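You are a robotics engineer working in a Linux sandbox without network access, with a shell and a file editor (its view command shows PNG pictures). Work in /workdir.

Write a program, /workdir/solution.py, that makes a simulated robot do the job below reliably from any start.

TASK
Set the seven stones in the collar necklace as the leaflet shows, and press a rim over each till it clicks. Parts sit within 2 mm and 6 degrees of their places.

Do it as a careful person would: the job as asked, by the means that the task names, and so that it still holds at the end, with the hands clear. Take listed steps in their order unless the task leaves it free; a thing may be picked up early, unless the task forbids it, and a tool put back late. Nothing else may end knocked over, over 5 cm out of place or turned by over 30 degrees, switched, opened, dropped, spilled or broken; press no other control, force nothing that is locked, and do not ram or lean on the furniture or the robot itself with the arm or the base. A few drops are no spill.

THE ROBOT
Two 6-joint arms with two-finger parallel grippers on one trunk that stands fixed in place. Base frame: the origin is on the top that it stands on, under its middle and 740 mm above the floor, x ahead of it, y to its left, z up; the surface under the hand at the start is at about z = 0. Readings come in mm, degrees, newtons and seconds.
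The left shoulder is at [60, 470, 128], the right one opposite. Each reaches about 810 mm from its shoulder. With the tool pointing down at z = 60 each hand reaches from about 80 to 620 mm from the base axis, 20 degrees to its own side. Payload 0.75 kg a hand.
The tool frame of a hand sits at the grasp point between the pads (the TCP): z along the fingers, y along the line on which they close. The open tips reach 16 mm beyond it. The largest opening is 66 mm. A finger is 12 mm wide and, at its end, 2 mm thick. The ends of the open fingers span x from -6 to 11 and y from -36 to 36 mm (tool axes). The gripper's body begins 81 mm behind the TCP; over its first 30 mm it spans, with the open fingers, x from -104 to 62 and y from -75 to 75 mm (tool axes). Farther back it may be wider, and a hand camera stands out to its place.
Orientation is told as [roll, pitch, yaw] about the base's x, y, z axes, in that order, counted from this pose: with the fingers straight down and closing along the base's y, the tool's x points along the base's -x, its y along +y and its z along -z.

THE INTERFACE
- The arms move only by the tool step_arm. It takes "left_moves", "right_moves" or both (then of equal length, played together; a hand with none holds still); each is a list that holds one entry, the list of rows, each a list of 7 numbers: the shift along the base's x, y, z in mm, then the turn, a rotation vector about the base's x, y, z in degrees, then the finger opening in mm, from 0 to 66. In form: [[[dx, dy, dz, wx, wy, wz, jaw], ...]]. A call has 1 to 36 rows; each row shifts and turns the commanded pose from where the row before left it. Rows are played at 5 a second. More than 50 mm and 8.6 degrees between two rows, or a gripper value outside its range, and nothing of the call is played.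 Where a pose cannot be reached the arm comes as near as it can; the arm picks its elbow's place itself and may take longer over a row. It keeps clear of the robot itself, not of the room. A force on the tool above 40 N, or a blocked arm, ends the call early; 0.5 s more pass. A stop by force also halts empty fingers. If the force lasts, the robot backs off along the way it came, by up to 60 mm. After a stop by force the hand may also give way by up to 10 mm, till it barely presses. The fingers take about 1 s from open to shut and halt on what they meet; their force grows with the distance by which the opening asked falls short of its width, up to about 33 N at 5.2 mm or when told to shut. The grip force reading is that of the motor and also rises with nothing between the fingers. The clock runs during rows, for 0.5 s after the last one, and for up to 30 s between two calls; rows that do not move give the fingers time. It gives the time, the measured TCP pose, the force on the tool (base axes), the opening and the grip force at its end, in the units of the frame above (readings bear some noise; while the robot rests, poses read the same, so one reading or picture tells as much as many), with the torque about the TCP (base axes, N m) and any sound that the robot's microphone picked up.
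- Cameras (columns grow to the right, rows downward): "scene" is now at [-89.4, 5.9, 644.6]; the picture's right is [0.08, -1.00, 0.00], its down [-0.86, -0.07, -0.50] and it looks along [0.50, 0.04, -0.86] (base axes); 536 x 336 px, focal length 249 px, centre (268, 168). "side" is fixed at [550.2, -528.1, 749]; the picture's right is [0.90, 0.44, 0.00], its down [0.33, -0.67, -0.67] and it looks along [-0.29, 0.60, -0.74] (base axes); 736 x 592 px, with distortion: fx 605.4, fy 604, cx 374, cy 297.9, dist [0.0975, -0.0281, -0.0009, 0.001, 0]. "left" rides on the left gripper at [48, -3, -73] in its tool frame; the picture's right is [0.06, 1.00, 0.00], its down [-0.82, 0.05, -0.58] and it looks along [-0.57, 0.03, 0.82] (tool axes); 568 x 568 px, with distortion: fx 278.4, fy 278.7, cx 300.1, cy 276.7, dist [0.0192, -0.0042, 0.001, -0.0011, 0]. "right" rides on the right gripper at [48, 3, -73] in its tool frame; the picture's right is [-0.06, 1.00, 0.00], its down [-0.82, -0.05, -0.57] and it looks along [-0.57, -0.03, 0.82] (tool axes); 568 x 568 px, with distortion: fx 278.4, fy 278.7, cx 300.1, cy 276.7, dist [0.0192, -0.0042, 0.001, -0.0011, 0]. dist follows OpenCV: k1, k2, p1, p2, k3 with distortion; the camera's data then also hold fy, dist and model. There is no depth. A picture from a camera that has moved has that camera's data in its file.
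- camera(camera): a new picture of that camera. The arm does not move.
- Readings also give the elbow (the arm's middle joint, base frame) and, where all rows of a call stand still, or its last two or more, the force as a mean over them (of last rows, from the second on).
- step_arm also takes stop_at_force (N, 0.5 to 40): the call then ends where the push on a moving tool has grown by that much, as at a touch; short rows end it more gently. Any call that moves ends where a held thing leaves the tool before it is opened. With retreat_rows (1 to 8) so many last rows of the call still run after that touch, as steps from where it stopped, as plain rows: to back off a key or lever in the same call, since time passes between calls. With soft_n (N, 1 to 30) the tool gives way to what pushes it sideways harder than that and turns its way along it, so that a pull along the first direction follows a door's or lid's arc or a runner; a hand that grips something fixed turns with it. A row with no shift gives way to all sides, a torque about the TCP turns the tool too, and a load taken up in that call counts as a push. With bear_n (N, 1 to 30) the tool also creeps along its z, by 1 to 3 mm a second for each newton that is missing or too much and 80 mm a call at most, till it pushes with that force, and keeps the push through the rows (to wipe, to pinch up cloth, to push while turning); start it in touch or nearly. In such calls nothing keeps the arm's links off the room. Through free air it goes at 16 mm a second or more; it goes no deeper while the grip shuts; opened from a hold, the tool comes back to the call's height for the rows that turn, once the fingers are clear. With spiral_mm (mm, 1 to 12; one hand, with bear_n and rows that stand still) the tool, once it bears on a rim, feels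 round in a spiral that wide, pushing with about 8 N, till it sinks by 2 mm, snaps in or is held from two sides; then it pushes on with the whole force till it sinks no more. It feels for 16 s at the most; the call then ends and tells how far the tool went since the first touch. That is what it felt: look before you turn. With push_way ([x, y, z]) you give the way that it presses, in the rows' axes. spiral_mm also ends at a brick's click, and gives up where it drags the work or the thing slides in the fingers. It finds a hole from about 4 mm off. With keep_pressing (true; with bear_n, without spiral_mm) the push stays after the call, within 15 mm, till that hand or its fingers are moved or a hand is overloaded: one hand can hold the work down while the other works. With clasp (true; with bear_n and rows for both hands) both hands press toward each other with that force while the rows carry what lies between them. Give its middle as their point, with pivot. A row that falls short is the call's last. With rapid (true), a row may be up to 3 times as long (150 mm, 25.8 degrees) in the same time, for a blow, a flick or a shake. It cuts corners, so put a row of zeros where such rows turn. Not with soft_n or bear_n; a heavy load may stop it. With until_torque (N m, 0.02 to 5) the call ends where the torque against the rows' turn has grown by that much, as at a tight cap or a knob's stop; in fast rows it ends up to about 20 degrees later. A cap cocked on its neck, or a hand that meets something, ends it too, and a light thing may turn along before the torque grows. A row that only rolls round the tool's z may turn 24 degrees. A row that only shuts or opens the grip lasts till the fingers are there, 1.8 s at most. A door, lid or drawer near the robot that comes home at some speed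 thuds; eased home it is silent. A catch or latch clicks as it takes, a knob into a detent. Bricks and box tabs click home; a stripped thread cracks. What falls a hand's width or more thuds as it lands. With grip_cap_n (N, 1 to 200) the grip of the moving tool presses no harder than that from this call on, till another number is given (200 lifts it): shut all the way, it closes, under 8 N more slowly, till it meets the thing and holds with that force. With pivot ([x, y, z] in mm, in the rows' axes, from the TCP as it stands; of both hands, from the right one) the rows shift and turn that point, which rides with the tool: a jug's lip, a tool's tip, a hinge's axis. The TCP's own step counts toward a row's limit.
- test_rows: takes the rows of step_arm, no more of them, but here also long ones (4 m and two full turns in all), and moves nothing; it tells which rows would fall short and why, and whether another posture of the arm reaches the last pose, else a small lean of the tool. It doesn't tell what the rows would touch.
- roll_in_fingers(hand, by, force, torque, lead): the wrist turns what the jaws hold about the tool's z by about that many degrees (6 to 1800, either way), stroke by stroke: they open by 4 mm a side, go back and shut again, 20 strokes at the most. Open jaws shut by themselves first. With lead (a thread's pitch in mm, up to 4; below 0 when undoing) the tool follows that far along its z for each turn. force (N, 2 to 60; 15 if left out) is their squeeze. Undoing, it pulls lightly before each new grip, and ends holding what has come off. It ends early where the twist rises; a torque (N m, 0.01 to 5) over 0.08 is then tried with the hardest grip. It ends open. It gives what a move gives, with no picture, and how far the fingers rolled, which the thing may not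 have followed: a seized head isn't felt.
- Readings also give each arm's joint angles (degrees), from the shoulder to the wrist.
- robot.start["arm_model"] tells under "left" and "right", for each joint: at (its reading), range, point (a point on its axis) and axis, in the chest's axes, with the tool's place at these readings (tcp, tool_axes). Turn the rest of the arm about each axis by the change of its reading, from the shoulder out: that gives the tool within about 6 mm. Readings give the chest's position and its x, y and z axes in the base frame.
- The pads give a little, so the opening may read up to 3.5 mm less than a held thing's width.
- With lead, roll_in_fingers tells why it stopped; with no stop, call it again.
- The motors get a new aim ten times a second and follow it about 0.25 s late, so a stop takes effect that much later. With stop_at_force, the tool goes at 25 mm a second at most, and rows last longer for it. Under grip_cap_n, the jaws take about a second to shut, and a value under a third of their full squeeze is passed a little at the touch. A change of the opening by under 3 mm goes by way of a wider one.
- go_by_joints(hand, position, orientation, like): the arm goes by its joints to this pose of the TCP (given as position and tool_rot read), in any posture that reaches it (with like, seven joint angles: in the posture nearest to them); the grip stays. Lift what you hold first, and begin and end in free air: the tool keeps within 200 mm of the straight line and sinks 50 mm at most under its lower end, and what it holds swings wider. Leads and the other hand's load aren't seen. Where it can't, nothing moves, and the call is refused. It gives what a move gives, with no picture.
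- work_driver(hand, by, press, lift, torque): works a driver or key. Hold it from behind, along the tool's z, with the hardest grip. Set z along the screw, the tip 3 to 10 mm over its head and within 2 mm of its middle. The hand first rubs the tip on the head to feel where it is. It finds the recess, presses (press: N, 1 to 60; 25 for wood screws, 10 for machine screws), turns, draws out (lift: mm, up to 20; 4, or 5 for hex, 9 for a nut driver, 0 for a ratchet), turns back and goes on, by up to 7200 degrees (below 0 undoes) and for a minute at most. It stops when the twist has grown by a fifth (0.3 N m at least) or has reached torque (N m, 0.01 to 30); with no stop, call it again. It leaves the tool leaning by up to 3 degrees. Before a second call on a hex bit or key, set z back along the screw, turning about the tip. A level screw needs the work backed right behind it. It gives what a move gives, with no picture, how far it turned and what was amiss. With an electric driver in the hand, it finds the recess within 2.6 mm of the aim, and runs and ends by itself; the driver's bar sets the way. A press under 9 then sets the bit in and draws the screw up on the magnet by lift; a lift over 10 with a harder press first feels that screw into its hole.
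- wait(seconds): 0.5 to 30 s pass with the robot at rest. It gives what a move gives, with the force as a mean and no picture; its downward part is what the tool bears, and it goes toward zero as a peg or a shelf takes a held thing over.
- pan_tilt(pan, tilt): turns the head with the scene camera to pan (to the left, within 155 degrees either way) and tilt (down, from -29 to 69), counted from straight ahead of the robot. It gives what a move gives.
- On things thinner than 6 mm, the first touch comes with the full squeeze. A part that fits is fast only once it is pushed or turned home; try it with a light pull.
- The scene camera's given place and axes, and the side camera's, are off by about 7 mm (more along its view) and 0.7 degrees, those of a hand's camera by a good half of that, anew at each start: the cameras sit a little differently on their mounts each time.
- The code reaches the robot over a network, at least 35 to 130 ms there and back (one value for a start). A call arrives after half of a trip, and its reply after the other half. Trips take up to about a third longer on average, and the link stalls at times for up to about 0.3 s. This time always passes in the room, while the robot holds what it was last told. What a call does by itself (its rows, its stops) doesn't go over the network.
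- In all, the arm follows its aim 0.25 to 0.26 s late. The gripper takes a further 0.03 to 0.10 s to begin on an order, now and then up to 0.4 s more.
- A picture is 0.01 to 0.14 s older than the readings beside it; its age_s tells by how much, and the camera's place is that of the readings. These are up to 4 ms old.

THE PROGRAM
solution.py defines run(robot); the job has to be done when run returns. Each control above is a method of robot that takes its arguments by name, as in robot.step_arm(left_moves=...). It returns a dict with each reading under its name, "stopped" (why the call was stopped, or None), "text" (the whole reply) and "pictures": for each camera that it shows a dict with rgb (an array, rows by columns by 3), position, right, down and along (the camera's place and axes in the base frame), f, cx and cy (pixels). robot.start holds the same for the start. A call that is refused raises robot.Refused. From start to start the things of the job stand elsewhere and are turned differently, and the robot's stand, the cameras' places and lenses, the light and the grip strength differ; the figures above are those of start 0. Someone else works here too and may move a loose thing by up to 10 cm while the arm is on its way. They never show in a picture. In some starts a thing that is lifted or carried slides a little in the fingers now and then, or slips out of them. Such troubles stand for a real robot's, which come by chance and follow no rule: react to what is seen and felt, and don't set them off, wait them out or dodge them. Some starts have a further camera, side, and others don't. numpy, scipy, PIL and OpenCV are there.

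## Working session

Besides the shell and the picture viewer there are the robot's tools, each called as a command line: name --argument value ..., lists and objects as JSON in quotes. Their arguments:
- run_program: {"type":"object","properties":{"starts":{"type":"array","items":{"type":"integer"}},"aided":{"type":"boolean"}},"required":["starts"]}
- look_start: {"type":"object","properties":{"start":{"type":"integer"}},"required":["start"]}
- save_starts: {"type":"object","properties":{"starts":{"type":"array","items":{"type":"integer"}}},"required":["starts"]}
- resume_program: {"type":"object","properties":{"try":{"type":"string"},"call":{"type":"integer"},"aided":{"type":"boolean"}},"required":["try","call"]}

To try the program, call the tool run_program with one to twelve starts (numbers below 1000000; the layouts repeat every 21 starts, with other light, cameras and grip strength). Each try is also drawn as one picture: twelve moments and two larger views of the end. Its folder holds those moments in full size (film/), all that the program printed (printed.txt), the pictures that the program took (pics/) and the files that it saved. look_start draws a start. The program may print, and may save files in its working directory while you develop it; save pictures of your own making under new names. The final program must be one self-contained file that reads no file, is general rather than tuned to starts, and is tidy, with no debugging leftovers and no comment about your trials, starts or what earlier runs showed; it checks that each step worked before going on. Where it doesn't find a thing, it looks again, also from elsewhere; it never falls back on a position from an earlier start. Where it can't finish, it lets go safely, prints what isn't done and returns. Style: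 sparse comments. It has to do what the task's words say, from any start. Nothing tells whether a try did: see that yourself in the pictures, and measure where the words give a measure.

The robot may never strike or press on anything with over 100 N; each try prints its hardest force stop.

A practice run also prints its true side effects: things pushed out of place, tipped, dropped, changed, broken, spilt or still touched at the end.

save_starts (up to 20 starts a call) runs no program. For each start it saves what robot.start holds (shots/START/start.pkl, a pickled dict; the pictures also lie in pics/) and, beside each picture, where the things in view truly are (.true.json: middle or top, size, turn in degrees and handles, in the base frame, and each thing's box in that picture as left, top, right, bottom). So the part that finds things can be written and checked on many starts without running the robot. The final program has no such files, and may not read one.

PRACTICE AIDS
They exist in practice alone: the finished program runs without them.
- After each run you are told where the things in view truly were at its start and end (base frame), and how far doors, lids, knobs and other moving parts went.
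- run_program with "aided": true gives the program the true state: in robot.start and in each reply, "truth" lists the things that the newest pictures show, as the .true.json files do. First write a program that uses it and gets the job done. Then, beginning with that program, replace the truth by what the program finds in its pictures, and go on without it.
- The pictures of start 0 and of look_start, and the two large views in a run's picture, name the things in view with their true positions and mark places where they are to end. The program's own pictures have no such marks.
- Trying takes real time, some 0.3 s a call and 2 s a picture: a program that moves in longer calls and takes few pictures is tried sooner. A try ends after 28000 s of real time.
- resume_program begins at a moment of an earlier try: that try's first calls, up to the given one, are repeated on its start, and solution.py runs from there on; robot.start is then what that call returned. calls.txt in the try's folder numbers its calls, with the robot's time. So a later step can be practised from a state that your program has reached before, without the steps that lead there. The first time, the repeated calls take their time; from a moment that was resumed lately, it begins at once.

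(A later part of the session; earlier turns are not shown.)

View /workdir/pics/rights.png

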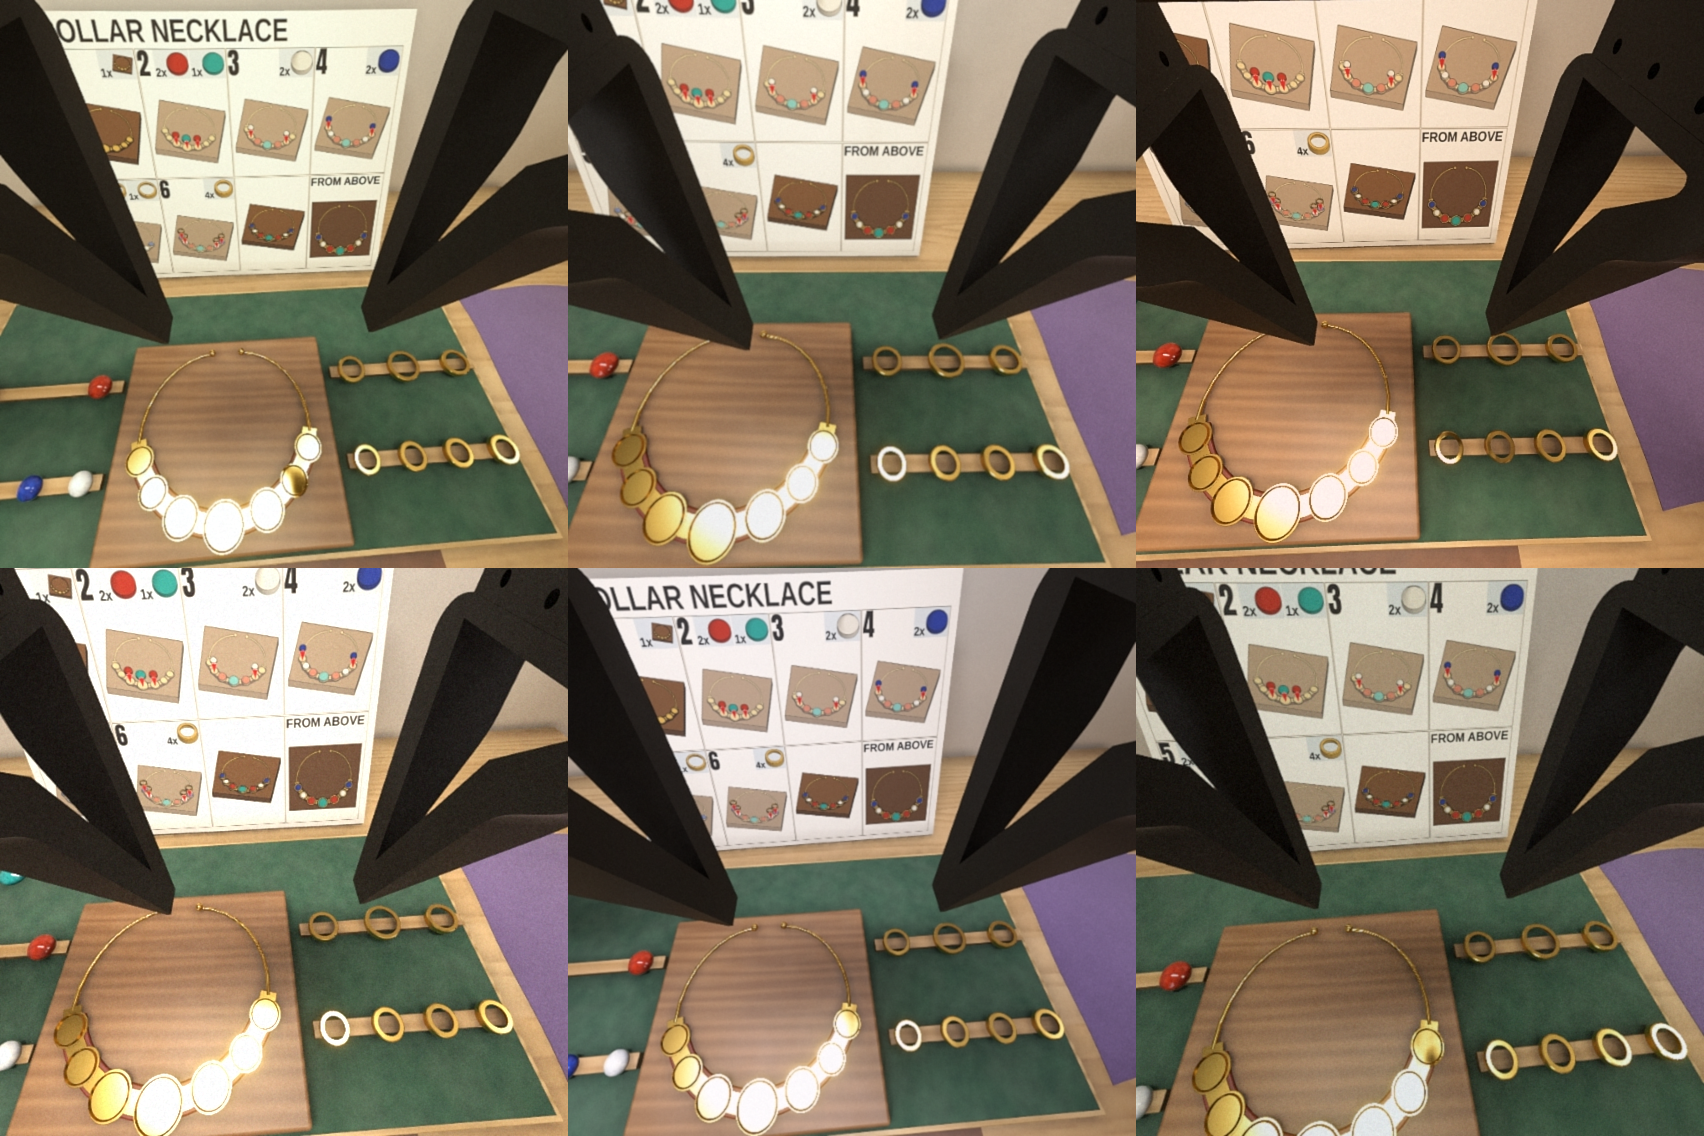

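View /workdir/pics/leaf.png

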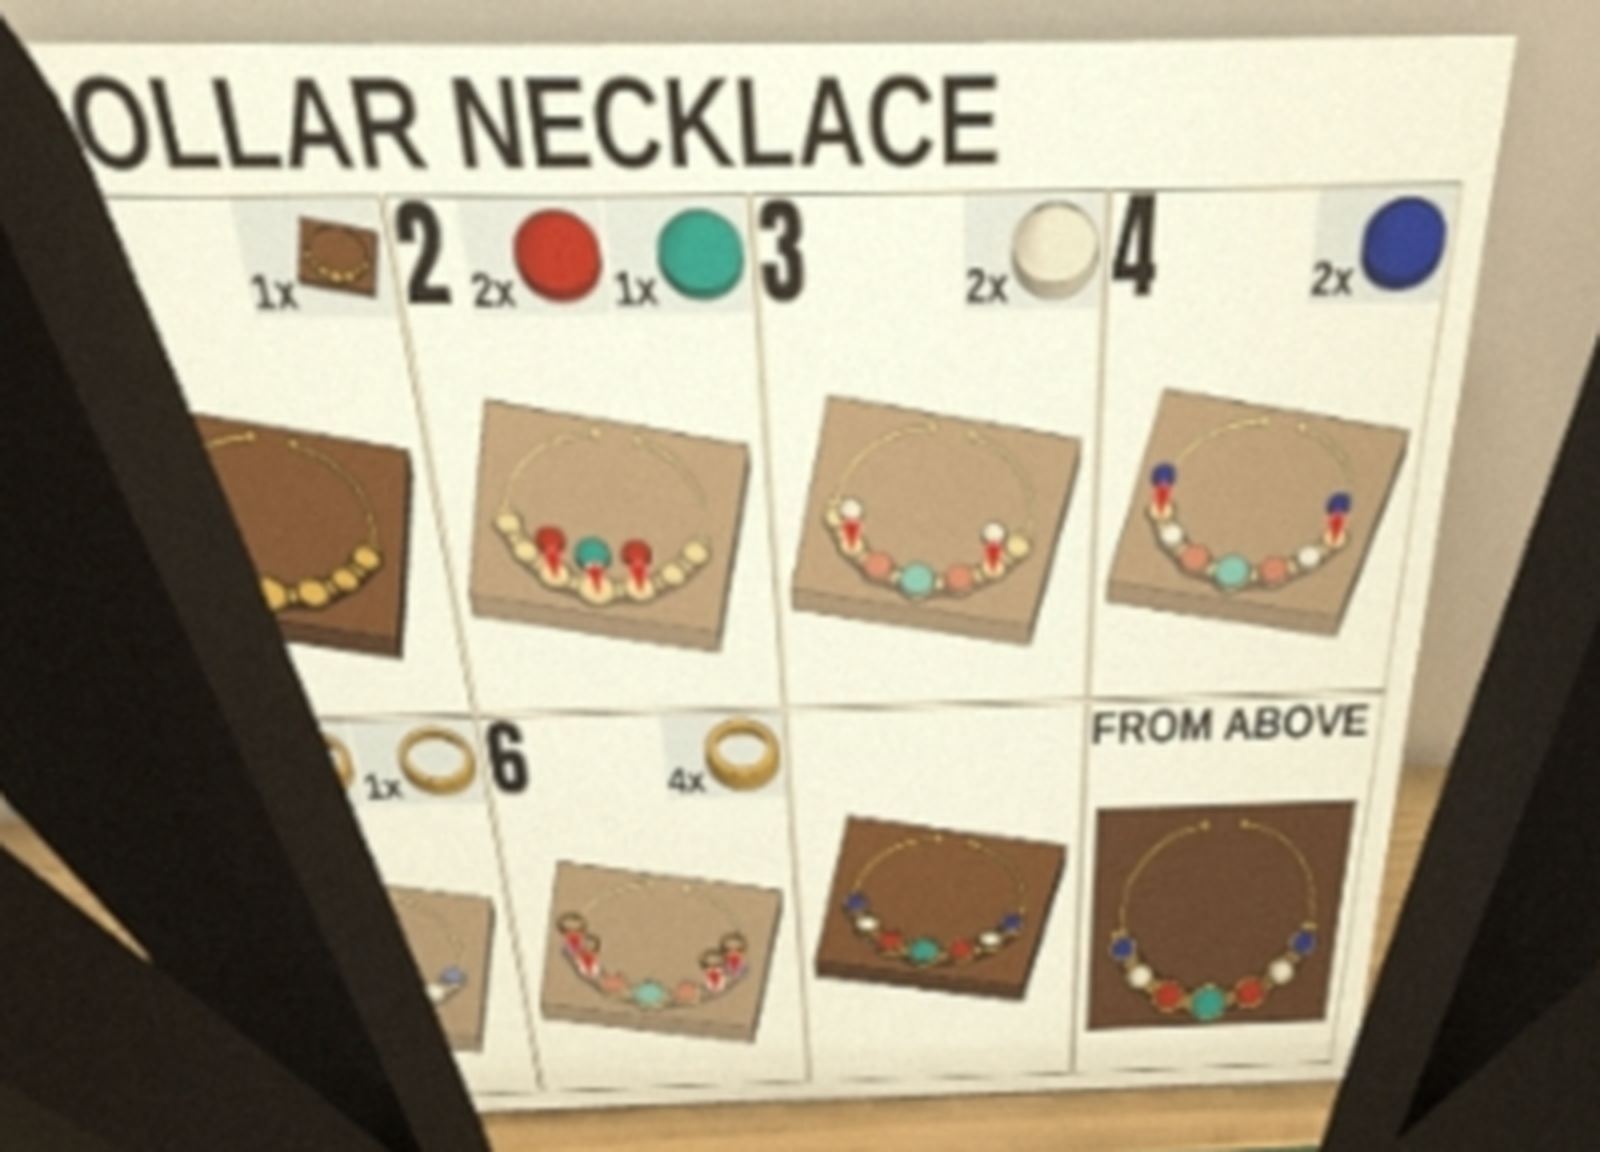

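```bash
cd /workdir; cat > solution.py <<'E'
import numpy as np, pickle, time
from scipy.spatial.transform import Rotation as Rot
LOG=[]
def run(robot):
    st={'r':robot.start}
    def log(tag,r):
        st['r']=r
        LOG.append((tag,r))
        print(tag,r['t'],'L',r['left_position'],r['left_tool_rot'],r['left_ft_force'],r['left_opening'],'R',r['right_position'],r['right_tool_rot'],r['right_ft_force'],r['stopped'],list(r.get('pictures',{})))
    log('start',robot.start)
    print(robot.start.keys(), [a for a in dir(robot) if not a.startswith('_')])
    cmd={h:np.array(robot.start[h+'_position'],float) for h in('left','right')}
    def go(h,p,jaw,n=None):
        d=np.array(p,float)-cmd[h]
        n=n or max(2,int(np.linalg.norm(d)/25)+1)
        rows=[[*(d/n),0,0,0,jaw]]*n
        r=robot.step_arm(**{h+'_moves':[[list(map(float,x)) for x in rows]]})
        cmd[h]=np.array(p,float)
        log(f'go {h} {p}',r)
        return r
    def pic(h):
        r=robot.camera(camera=h); LOG.append(('pic',r)); return r
    r=go('right',[250,-203,120],66); print(r['text'])
    r=pic('right'); print(r.keys(),r['text'])
    go('right',[250,-203,60],40); pic('right')
    go('right',[250,-203,60],20); pic('right')
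    go('right',[250,-203,60],0); pic('right')
    go('right',[340,-226,60],50); pic('right')
    go('right',[250,-250,200],66)
    go('left',[340,124,120],66); pic('left')
    go('left',[340,124,60],45); pic('left')
    go('left',[340,124,120],45)
    go('left',[220,-20,150],45); pic('left')
    go('left',[220,-20,110],45); pic('left')
    go('left',[220,-20,80],45); pic('left')
    for i in range(6):
        go('left',[220+i+1,-20,80],45)
    for i in range(8):
        go('left',[226-i-1,-20,80],45)
    for i in range(6):
        go('left',[218,-20+i+1,80],45)
    for i in range(6):
        go('left',[218,-14,80+i+1],45)
    pic('left')
    pickle.dump(LOG,open('log.pkl','wb'))
E
```

```text
(no output)
```

run_program --starts '[0]' --aided true

```text
start 0: the program ran to its end; ended at 44 s after 49 calls; force stops 0; side effects: none; picture: runs/003_start0/film.png
truly, at the start (base frame, mm): turquoise cabochon middle [186.0, 225.0, 14.0], turned -118.0 degrees; carnelian cabochon middle [340.0, 248.0, 22.0], turned 127.0 degrees; carnelian cabochon middle [340.0, 124.0, 22.0], turned 164.0 degrees; moonstone cabochon middle [250.0, 209.0, 22.0], turned -159.0 degrees; moonstone cabochon middle [250.0, 117.0, 22.0], turned -122.0 degrees; lapis cabochon middle [250.0, 163.0, 22.0], turned -85.0 degrees; lapis cabochon middle [250.0, 255.0, 22.0], turned -48.0 degrees; large bezel rim middle [340.0, -226.0, 20.0], turned 90.0 degrees; medium bezel rim middle [340.0, -164.0, 20.0], turned 90.0 degrees; medium bezel rim middle [340.0, -288.0, 20.0], turned 90.0 degrees; small bezel rim middle [250.0, -295.0, 20.0], turned 90.0 degrees; small bezel rim middle [250.0, -249.0, 20.0], turned 90.0 degrees; small bezel rim middle [250.0, -203.0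, 20.0], turned 90.0 degrees; small bezel rim middle [250.0, -157.0, 20.0], turned 90.0 degrees; collar setting block middle [285.0, -20.0, 24.0], turned -90.0 degrees; green work board middle [325.0, -20.0, 8.0], turned -90.0 degrees
truly, at the end (base frame, mm): turquoise cabochon middle [186.0, 225.0, 14.0], turned -118.0 degrees; carnelian cabochon middle [340.0, 248.0, 22.0], turned 127.0 degrees; carnelian cabochon middle [340.0, 124.0, 22.0], turned 164.0 degrees; moonstone cabochon middle [250.0, 209.0, 22.0], turned -159.0 degrees; moonstone cabochon middle [250.0, 117.0, 22.0], turned -122.0 degrees; lapis cabochon middle [250.0, 163.0, 22.0], turned -85.0 degrees; lapis cabochon middle [250.0, 255.0, 22.0], turned -48.0 degrees; large bezel rim middle [340.0, -226.0, 20.0], turned 90.0 degrees; medium bezel rim middle [340.0, -164.0, 20.0], turned 90.0 degrees; medium bezel rim middle [340.0, -288.0, 20.0], turned 90.0 degrees; small bezel rim middle [250.0, -295.0, 20.0], turned 90.0 degrees; small bezel rim middle [250.0, -249.0, 20.0], turned 90.0 degrees; small bezel rim middle [250.0, -203.0, 20.0], turned 90.0 degrees; small bezel rim middle [250.0, -157.0, 20.0], turned 90.0 degrees; collar setting block middle [285.0, -20.0, 24.0], turned -90.0 degrees; green work board middle [325.0, -20.0, 8.0], turned -90.0 degrees
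.2 L [221.5, -18.0, 79.0] [0.6, 0.1, -0.2] [0.4, -1.4, 3.0] 45.0 R [249.1, -250.9, 200.5] [-0.5, 0.6, 0.1] [2.7, 2.7, -1.1] None []
go left [220, -20, 80] 30.1 L [219.9, -17.8, 78.2] [0.8, 0.2, -0.2] [3.7, -10.0, 4.7] 45.0 R [249.0, -250.9, 200.6] [-0.5, 0.6, 0.1] [2.0, 3.5, -1.5] None []
go left [219, -20, 80] 31.1 L [218.8, -17.6, 77.5] [0.9, 0.2, -0.2] [2.9, -6.8, 3.3] 45.0 R [249.0, -250.9, 200.7] [-0.5, 0.6, 0.1] [2.7, 2.3, -1.7] None []
go left [218, -20, 80] 32.0 L [218.2, -17.7, 77.5] [0.9, 0.2, -0.2] [3.4, -6.8, 2.3] 45.0 R [249.0, -250.8, 200.7] [-0.4, 0.5, 0.1] [2.9, 2.7, -1.5] None []
go left [218, -19, 80] 33.0 L [217.2, -16.9, 75.8] [1.1, 0.3, -0.2] [4.6, -11.6, 4.6] 45.0 R [249.0, -250.8, 200.8] [-0.4, 0.5, 0.1] [2.3, 2.6, -1.5] None []
go left [218, -18, 80] 33.9 L [216.9, -15.7, 73.7] [1.3, 0.3, -0.2] [3.9, -13.9, 2.6] 45.0 R [249.0, -250.8, 200.9] [-0.4, 0.5, 0.1] [2.4, 2.7, -1.1] None []
go left [218, -17, 80] 34.9 L [216.8, -15.5, 73.5] [1.4, 0.3, -0.2] [4.4, -12.9, 1.8] 45.0 R [249.0, -250.8, 201.0] [-0.4, 0.5, 0.1] [2.2, 3.1, -1.2] None []
go left [218, -16, 80] 35.9 L [216.5, -14.4, 71.9] [1.5, 0.4, -0.2] [5.4, -16.0, 2.7] 45.0 R [249.0, -250.8, 201.1] [-0.4, 0.5, 0.1] [2.9, 2.2, -1.4] None []
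go left [218, -15, 80] 36.8 L [216.0, -12.4, 69.0] [1.9, 0.5, -0.2] [4.9, -16.6, 1.5] 45.0 R [249.0, -250.8, 201.2] [-0.4, 0.5, 0.1] [2.7, 2.7, -1.0] None []
go left [218, -14, 80] 37.8 L [215.7, -11.9, 68.3] [2.0, 0.5, -0.2] [6.8, -18.8, 1.3] 45.0 R [249.0, -250.8, 201.2] [-0.4, 0.5, 0.1] [3.2, 2.7, -1.0] None []
go left [218, -14, 81] 38.7 L [215.7, -11.7, 68.3] [2.0, 0.5, -0.2] [3.7, -10.3, -2.0] 45.0 R [248.9, -250.9, 201.4] [-0.4, 0.5, 0.1] [2.6, 2.5, -0.8] None []
go left [218, -14, 82] 39.7 L [215.7, -11.4, 68.1] [2.0, 0.6, -0.2] [6.3, -20.4, 0.3] 45.0 R [248.9, -250.9, 201.5] [-0.4, 0.5, 0.1] [2.2, 3.0, -1.1] None []
go left [218, -14, 83] 40.6 L [216.4, -11.1, 68.2] [2.0, 0.6, -0.1] [1.3, -8.1, -3.6] 45.0 R [248.9, -250.9, 201.5] [-0.4, 0.5, 0.1] [2.4, 2.3, -0.2] None []
go left [218, -14, 84] 41.6 L [216.4, -11.0, 68.4] [2.0, 0.6, -0.1] [1.6, -7.2, -3.3] 45.0 R [248.9, -250.9, 201.6] [-0.3, 0.5, 0.1] [2.6, 1.7, -1.7] None []
go left [218, -14, 85] 42.6 L [216.3, -10.3, 68.6] [2.2, 0.6, -0.1] [2.3, -7.9, -4.5] 45.0 R [248.9, -250.9, 201.7] [-0.3, 0.4, 0.1] [2.1, 2.4, 0.0] None []
go left [218, -14, 86] 43.5 L [216.2, -10.0, 68.9] [2.2, 0.6, -0.1] [3.0, -8.4, -5.0] 45.0 R [248.9, -250.9, 201.7] [-0.3, 0.4, 0.1] [2.1, 1.5, -1.2] None []
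```

```bash
cd /workdir; ls runs/003_start0 runs/003_start0/*/; cut -c1-900 runs/003_start0/printed.txt; head -20 runs/003_start0/calls.txt
```

```text
runs/003_start0:
calls.txt
film
film.png
log.pkl
pics
printed.txt
solution.py

runs/003_start0/film/:
00_0s.png
01_5s.png
02_5s.png
03_12s.png
04_17s.png
05_22s.png
06_22s.png
07_28s.png
08_34s.png
09_40s.png
10_40s.png
11_44s.png

runs/003_start0/pics/:
000_left.json
000_left.png
000_right.json
000_right.png
000_scene.json
000_scene.png
000_side.json
000_side.png
002_right.json
002_right.png
004_right.json
004_right.png
007_right.json
007_right.png
009_right.json
009_right.png
011_right.json
011_right.png
015_left.json
015_left.png
017_left.json
017_left.png
020_left.json
020_left.png
023_left.json
023_left.png
025_left.json
025_left.png
056_left.json
056_left.png
start 0.0 L [294.1, 197.7, 268.0] [0.5, 0.4, 0.0] [0.1, 0.3, 0.1] 66.0 R [283.5, -61.7, 271.8] [-0.7, 0.3, 0.1] [-1.0, -0.5, 0.3] None ['scene', 'right', 'left', 'side']
dict_keys(['stopped', 'text', 't', 'left_position', 'left_tool_rot', 'left_ft_force', 'left_moment', 'left_opening', 'left_grip_force', 'left_joint angles', 'left_elbow', 'right_position', 'right_tool_rot', 'right_ft_force', 'right_moment', 'right_opening', 'right_grip_force', 'right_joint angles', 'right_elbow', 'chest position', 'chest axes', 'head pan, tilt', 'truth', 'pictures', 'arm_model']) ['Refused', 'start']
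go right [250, -203, 120] 2.4 L [294.1, 197.4, 268.0] [0.4, 0.4, 0.0] [-0.9, 0.0, -0.5] 66.0 R [248.2, -204.7, 121.6] [-1.1, 0.7, 0.1] [7.5, 12.2, 1.8] None []
t: 2.4
left_position: [294.1, 197.4, 268.0]
left_tool_rot: [0.4, 0.4, 0.0]
left_ft_force: [-0.9, 0.0, -0.5]
left_moment: [0.15, 0.0, 0.04]
left_opening: 66.0
left_grip_force: 0.1
left_joint angles: [49.3, 0.9, 0.0, 81.3, 0.1, 98.4, 49.2]
left_elbow: [102.2, 421.1, 427.2]
right_position: [248.2, -204.7, 121.6]
right_tool_rot: [-1.1, 0.7, 0.1]
right_ft_force: [7.5, 12.2, 1.8]
right_moment: [-0.22, 0.18, -0.04]
right_opening: 66.0
right_grip_force: 0.0
right_joint angles: [54.6, -1.8, 0.0, 113.0, 0.0, 70.1, 54.5]
right_elbow: [89.1, -428.9, 429.8]
right joints allow a turn about the tool's z of: [120.0, -230.0]
chest position: [0.2, -0.1, 128.0]
chest axes: [[1.0, 0.0, 0.0], [0.0, 1.0, 0.0], [0.0, 0.0, 1.0]]
head pan, tilt: [4.8, 59.9]
dict_keys(['stopped', 'text', 'taken', 'truth', 'pictures']) taken
go right [250, -203, 60] 3.6 L [294.1, 197.4, 268.0] [0.4, 0.4, 0.0] [0.4, 0.4, -0.5] 66.0 R [249.7, -205.3, 70.4] [0.3, -0.2, 0.2] [0.0, 3.4, 6.6] None []
go right [250, -203, 60] 5.0 L [294.2, 197.4, 268.0] [0.4, 0.4, 0.0] [-1.1, -0.7, -0.4] 66.0 R [249.7, -205.7, 68.8] [0.2, -0.1, 0.2] [-0.5, 0.3, 5.2] None []
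go right [250, -203, 60] 6.4 L [294.2, 197.4, 268.0] [0.4, 0.4, 0.0] [-1.5, -0.9, 0.2] 66.0 R [248.7, -206.6, 66.6] [0.1, 0.0, 0.2] [-3.0, -4.3, 1.6] None []
go right [340, -226, 60] 7.9 L [294.2, 197.4, 268.0] [0.4, 0.4, 0.0] [-0.1, -0.4, 0.5] 66.0 R [333.7, -229.4, 65.1] [0.1, 0.1, 0.0] [-10.6, -9.5, -1.8] None []
go right [250, -250, 200] 9.9 L [294.3, 197.4, 268.0] [0.4, 0.4, 0.0] [-0.4, 0.6, 0.0] 66.0 R [249.1, -252.1, 195.5] [-1.0, 1.0, -0.1] [0.3, -0.5, -9.4] None []
go left [340, 124, 120] 11.8 L [337.9, 128.7, 121.5] [0.5, 0.5, -0.1] [-10.0, 12.5, -3.2] 66.0 R [248.8, -251.7, 196.7] [-0.9, 1.0, 0.0] [1.4, 0.2, -8.4] None []
go left [340, 124, 60] 13.1 L [340.2, 124.9, 66.9] [0.0, -0.1, -0.2] [2.7, -1.8, 5.7] 45.0 R [248.9, -251.6, 197.2] [-0.9, 0.9, 0.0] [2.2, 0.7, -7.9] None []
go left [340, 124, 120] 14.3 L [337.5, 127.4, 102.2] [2.0, 1.6, -0.2] [-0.3, 0.4, -8.5] 45.0 R [249.2, -251.3, 197.5] [-0.8, 0.9, 0.0] [2.8, 0.8, -7.3] None []
go left [220, -20, 150] 16.4 L [219.9, -16.9, 149.2] [0.6, 0.2, -0.2] [-7.8, 22.7, -6.3] 45.0 R [249.2, -251.3, 198.3] [-0.7, 0.8, 0.0] [1.9, 1.6, -5.5] None []
go left [220, -20, 110] 17.5 L [219.6, -18.6, 115.7] [0.2, 0.0, -0.2] [2.1, -3.0, 6.1] 45.0 R [249.3, -251.3, 198.5] [-0.7, 0.8, 0.0] [1.2, 2.2, -4.4] None []
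go left [220, -20, 80] 18.5 L [219.1, -18.3, 84.7] [0.1, 0.0, -0.2] [1.7, -4.6, 4.8] 45.0 R [249.3, -251.2, 198.8] [-0.7, 0.8, 0.0] [2.9, 1.7, -4.9] None []
go left [221, -20, 80] 19.5 L [218.8, -17.4, 81.6] [0.5, 0.1, -0.2] [-1.4, 7.2, 1.6] 45.0 R [249.1, -251.1, 199.0] [-0.7, 0.7, 0.0] [2.3, 2.2, -4.6] None []
go left [222, -20, 80] 20.6 L [218.8, -17.5, 80.6] [0.5, 0.1, -0.2] [-5.9, 17.1, -0.7] 45.0 R [249.1, -251.0, 199.2] [-0.6, 0.7, 0.0] [3.1, 3.0, -3.6] None []
go left [223, -20, 80] 21.5 L [220.5, -17.3, 79.4] [0.6, 0.1, -0.1] [-7.2, 21.4, -2.5] 45.0 R [249.1, -251.0, 199.4] [-0.6, 0.7, 0.0] [2.9, 2.0, -4.4] None []
go left [224, -20, 80] 22.5 L [221.5, -17.6, 79.7] [0.6, 0.1, -0.1] [-8.4, 21.7, -3.3] 45.0 R [249.1, -251.0, 199.5] [-0.6, 0.7, 0.0] [3.2, 2.8, -3.2] None []
go left [225, -20, 80] 23.4 L [222.8, -17.2, 79.6] [0.6, 0.1, -0.1] [-5.8, 12.7, -1.4] 45.0 R [249.1, -251.0, 199.6] [-0.6, 0.7, 0.0] [2.6, 3.0, -2.8] None []
go left [226, -20, 80] 24.4 L [223.6, -17.5, 79.7] [0.6, 0.1, -0.1] [-8.0, 21.6, -2.9] 45.0 R [249.1, -251.0, 199.8] [-0.6, 0.6, 0.1] [3.6, 3.0, -2.5] None []
go left [225, -20, 80] 25.3 L [223.7, -17.6, 79.7] [0.6, 0.1, -0.1] [-3.1, 8.4, 0.0] 45.0 R [249.1, -251.0, 199.9] [-0.5, 0.6, 0.1] [3.4, 2.5, -2.6] None []
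go left [224, -20, 80] 26.3 L [223.7, -17.6, 79.6] [0.6, 0.1, -0.1] [-1.4, 5.8, 0.8] 45.0 R [249.1, -251.0, 200.2] [-0.5, 0.6, 0.1] [2.7, 2.5, -2.4] None []
go left [223, -20, 80] 27.3 L [223.3, -17.7, 79.5] [0.6, 0.1, -0.1] [-0.2, 2.8, 1.6] 45.0 R [249.1, -250.9, 200.3] [-0.5, 0.6, 0.1] [3.1, 2.6, -2.6] None []
go left [222, -20, 80] 28.2 L [221.6, -18.0, 79.2] [0.6, 0.1, -0.2] [0.1, -1.9, 2.7] 45.0 R [249.1, -250.9, 200.4] [-0.5, 0.6, 0.1] [2.5, 3.3, -2.4] None []
go left [221, -20, 80] 29.2 L [221.5, -18.0, 79.0] [0.6, 0.1, -0.2] [0.4, -1.4, 3.0] 45.0 R [249.1, -250.9, 200.5] [-0.5, 0.6, 0.1] [2.7, 2.7, -1.1] None []
go left [220, -20, 80] 30.1 L [219.9, -17.8, 78.2] [0.8, 0.2, -0.2] [3.7, -10.0, 4.7] 45.0 R [249.0, -250.9, 200.6] [-0.5, 0.6, 0.1] [2.0, 3.5, -1.5] None []
go left [219, -20, 80] 31.1 L [218.8, -17.6, 77.5] [0.9, 0.2, -0.2] [2.9, -6.8, 3.3] 45.0 R [249.0, -250.9, 200.7] [-0.5, 0.6, 0.1] [2.7, 2.3, -1.7] None []
go left [218, -20, 80] 32.0 L [218.2, -17.7, 77.5] [0.9, 0.2, -0.2] [3.4, -6.8, 2.3] 45.0 R [249.0, -250.8, 200.7] [-0.4, 0.5, 0.1] [2.9, 2.7, -1.5] None []
go left [218, -19, 80] 33.0 L [217.2, -16.9, 75.8] [1.1, 0.3, -0.2] [4.6, -11.6, 4.6] 45.0 R [249.0, -250.8, 200.8] [-0.4, 0.5, 0.1] [2.3, 2.6, -1.5] None []
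go left [218, -18, 80] 33.9 L [216.9, -15.7, 73.7] [1.3, 0.3, -0.2] [3.9, -13.9, 2.6] 45.0 R [249.0, -250.8, 200.9] [-0.4, 0.5, 0.1] [2.4, 2.7, -1.1] None []
go left [218, -17, 80] 34.9 L [216.8, -15.5, 73.5] [1.4, 0.3, -0.2] [4.4, -12.9, 1.8] 45.0 R [249.0, -250.8, 201.0] [-0.4, 0.5, 0.1] [2.2, 3.1, -1.2] None []
go left [218, -16, 80] 35.9 L [216.5, -14.4, 71.9] [1.5, 0.4, -0.2] [5.4, -16.0, 2.7] 45.0 R [249.0, -250.8, 201.1] [-0.4, 0.5, 0.1] [2.9, 2.2, -1.4] None []
go left [218, -15, 80] 36.8 L [216.0, -12.4, 69.0] [1.9, 0.5, -0.2] [4.9, -16.6, 1.5] 45.0 R [249.0, -250.8, 201.2] [-0.4, 0.5, 0.1] [2.7, 2.7, -1.0] None []
go left [218, -14, 80] 37.8 L [215.7, -11.9, 68.3] [2.0, 0.5, -0.2] [6.8, -18.8, 1.3] 45.0 R [249.0, -250.8, 201.2] [-0.4, 0.5, 0.1] [3.2, 2.7, -1.0] None []
go left [218, -14, 81] 38.7 L [215.7, -11.7, 68.3] [2.0, 0.5, -0.2] [3.7, -10.3, -2.0] 45.0 R [248.9, -250.9, 201.4] [-0.4, 0.5, 0.1] [2.6, 2.5, -0.8] None []
go left [218, -14, 82] 39.7 L [215.7, -11.4, 68.1] [2.0, 0.6, -0.2] [6.3, -20.4, 0.3] 45.0 R [248.9, -250.9, 201.5] [-0.4, 0.5, 0.1] [2.2, 3.0, -1.1] None []
go left [218, -14, 83] 40.6 L [216.4, -11.1, 68.2] [2.0, 0.6, -0.1] [1.3, -8.1, -3.6] 45.0 R [248.9, -250.9, 201.5] [-0.4, 0.5, 0.1] [2.4, 2.3, -0.2] None []
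go left [218, -14, 84] 41.6 L [216.4, -11.0, 68.4] [2.0, 0.6, -0.1] [1.6, -7.2, -3.3] 45.0 R [248.9, -250.9, 201.6] [-0.3, 0.5, 0.1] [2.6, 1.7, -1.7] None []
go left [218, -14, 85] 42.6 L [216.3, -10.3, 68.6] [2.2, 0.6, -0.1] [2.3, -7.9, -4.5] 45.0 R [248.9, -250.9, 201.7] [-0.3, 0.4, 0.1] [2.1, 2.4, 0.0] None []
go left [218, -14, 86] 43.5 L [216.2, -10.0, 68.9] [2.2, 0.6, -0.1] [3.0, -8.4, -5.0] 45.0 R [248.9, -250.9, 201.7] [-0.3, 0.4, 0.1] [2.1, 1.5, -1.2] None []
1 2.4 s step_arm
2 2.4 s camera
3 3.6 s step_arm
4 3.6 s camera
5 5.0 s step_arm
6 5.1 s camera
7 6.4 s step_arm
8 6.5 s camera
9 7.9 s step_arm
10 7.9 s camera
11 9.9 s step_arm
12 11.8 s step_arm
13 11.9 s camera
14 13.1 s step_arm
15 13.1 s camera
16 14.3 s step_arm
17 16.4 s step_arm
18 16.5 s camera
19 17.5 s step_arm
20 17.5 s camera
```

```bash
cd /workdir; cat > mont.py <<'E'
import sys
from PIL import Image, ImageDraw
def mont(files,out,cols=3,size=None,rot=True,crop=None):
    ims=[]
    for f in files:
        m=Image.open(f).convert('RGB')
        if crop: m=m.crop(crop)
        if rot and ('left' in f or 'right' in f): m=m.rotate(180)
        if size: m=m.resize((size,int(size*m.height/m.width)),Image.LANCZOS)
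        ImageDraw.Draw(m).text((3,3),f.split('/')[-1],fill=(255,255,0))
        ims.append(m)
    w=max(m.width for m in ims);h=max(m.height for m in ims)
    W=Image.new('RGB',(cols*w,((len(ims)+cols-1)//cols)*h))
    for i,m in enumerate(ims): W.paste(m,((i%cols)*w,(i//cols)*h))
    W.save(out)
if __name__=='__main__':
    mont(sys.argv[3:],sys.argv[1],int(sys.argv[2]))
E
cd runs/003_start0/pics; python3 /workdir/mont.py /workdir/pics/a.png 3 00[2-9]_right.png 011_right.png 015_left.png;python3 /workdir/mont.py /workdir/pics/b.png 2 017_left.png 02*_left.png
```

```text
(no output)
```

View /workdir/pics/a.png

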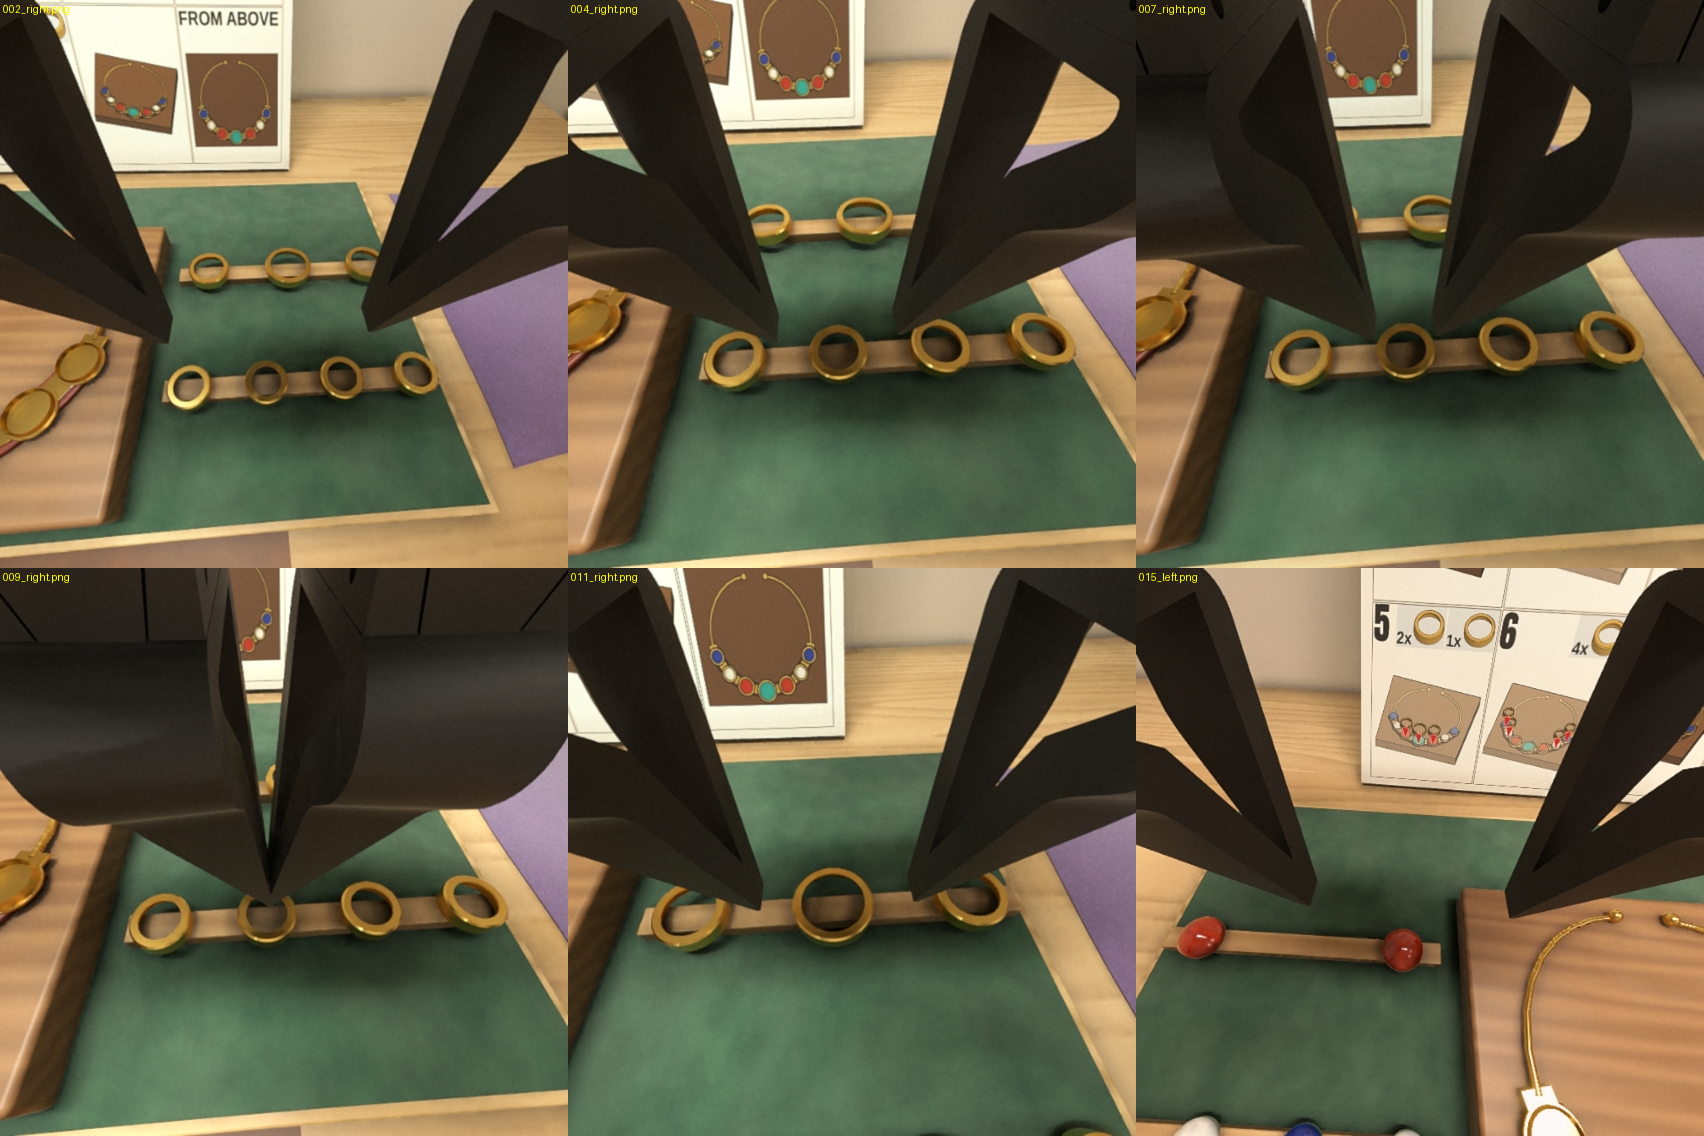

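View /workdir/pics/b.png

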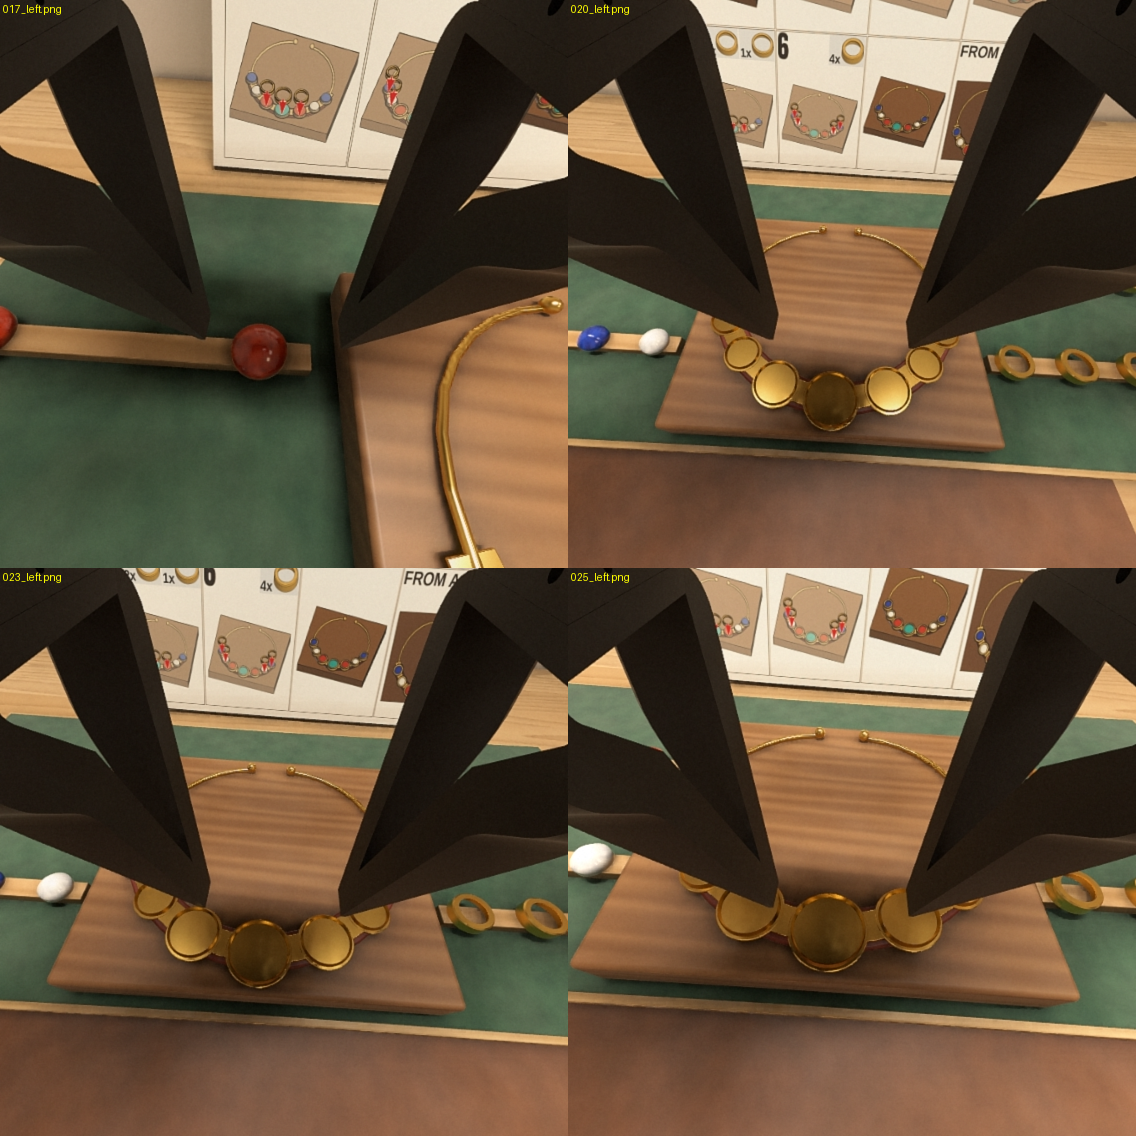

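```bash
cd /workdir; python3 -c "
from PIL import Image
d='runs/003_start0/pics/'
def c(f,box,s): 
    m=Image.open(d+f).convert('RGB').rotate(180).crop(box); return m.resize((m.width*s,m.height*s),Image.BICUBIC)
W=Image.new('RGB',(1600,1500))
W.paste(c('056_left.png',(80,270,480,440),4),(0,0))
W.paste(c('002_right.png',(0,300,130,480),4),(0,700))
W.paste(c('004_right.png',(120,190,380,400),4),(540,680))
W.save('pics/a.png')
d='shots/12/pics/'
m=Image.open(d+'000_side.png').convert('RGB'); m.resize((m.width*2,m.height*2),Image.BICUBIC).save('pics/b.png')
"
```

```text
(no output)
```

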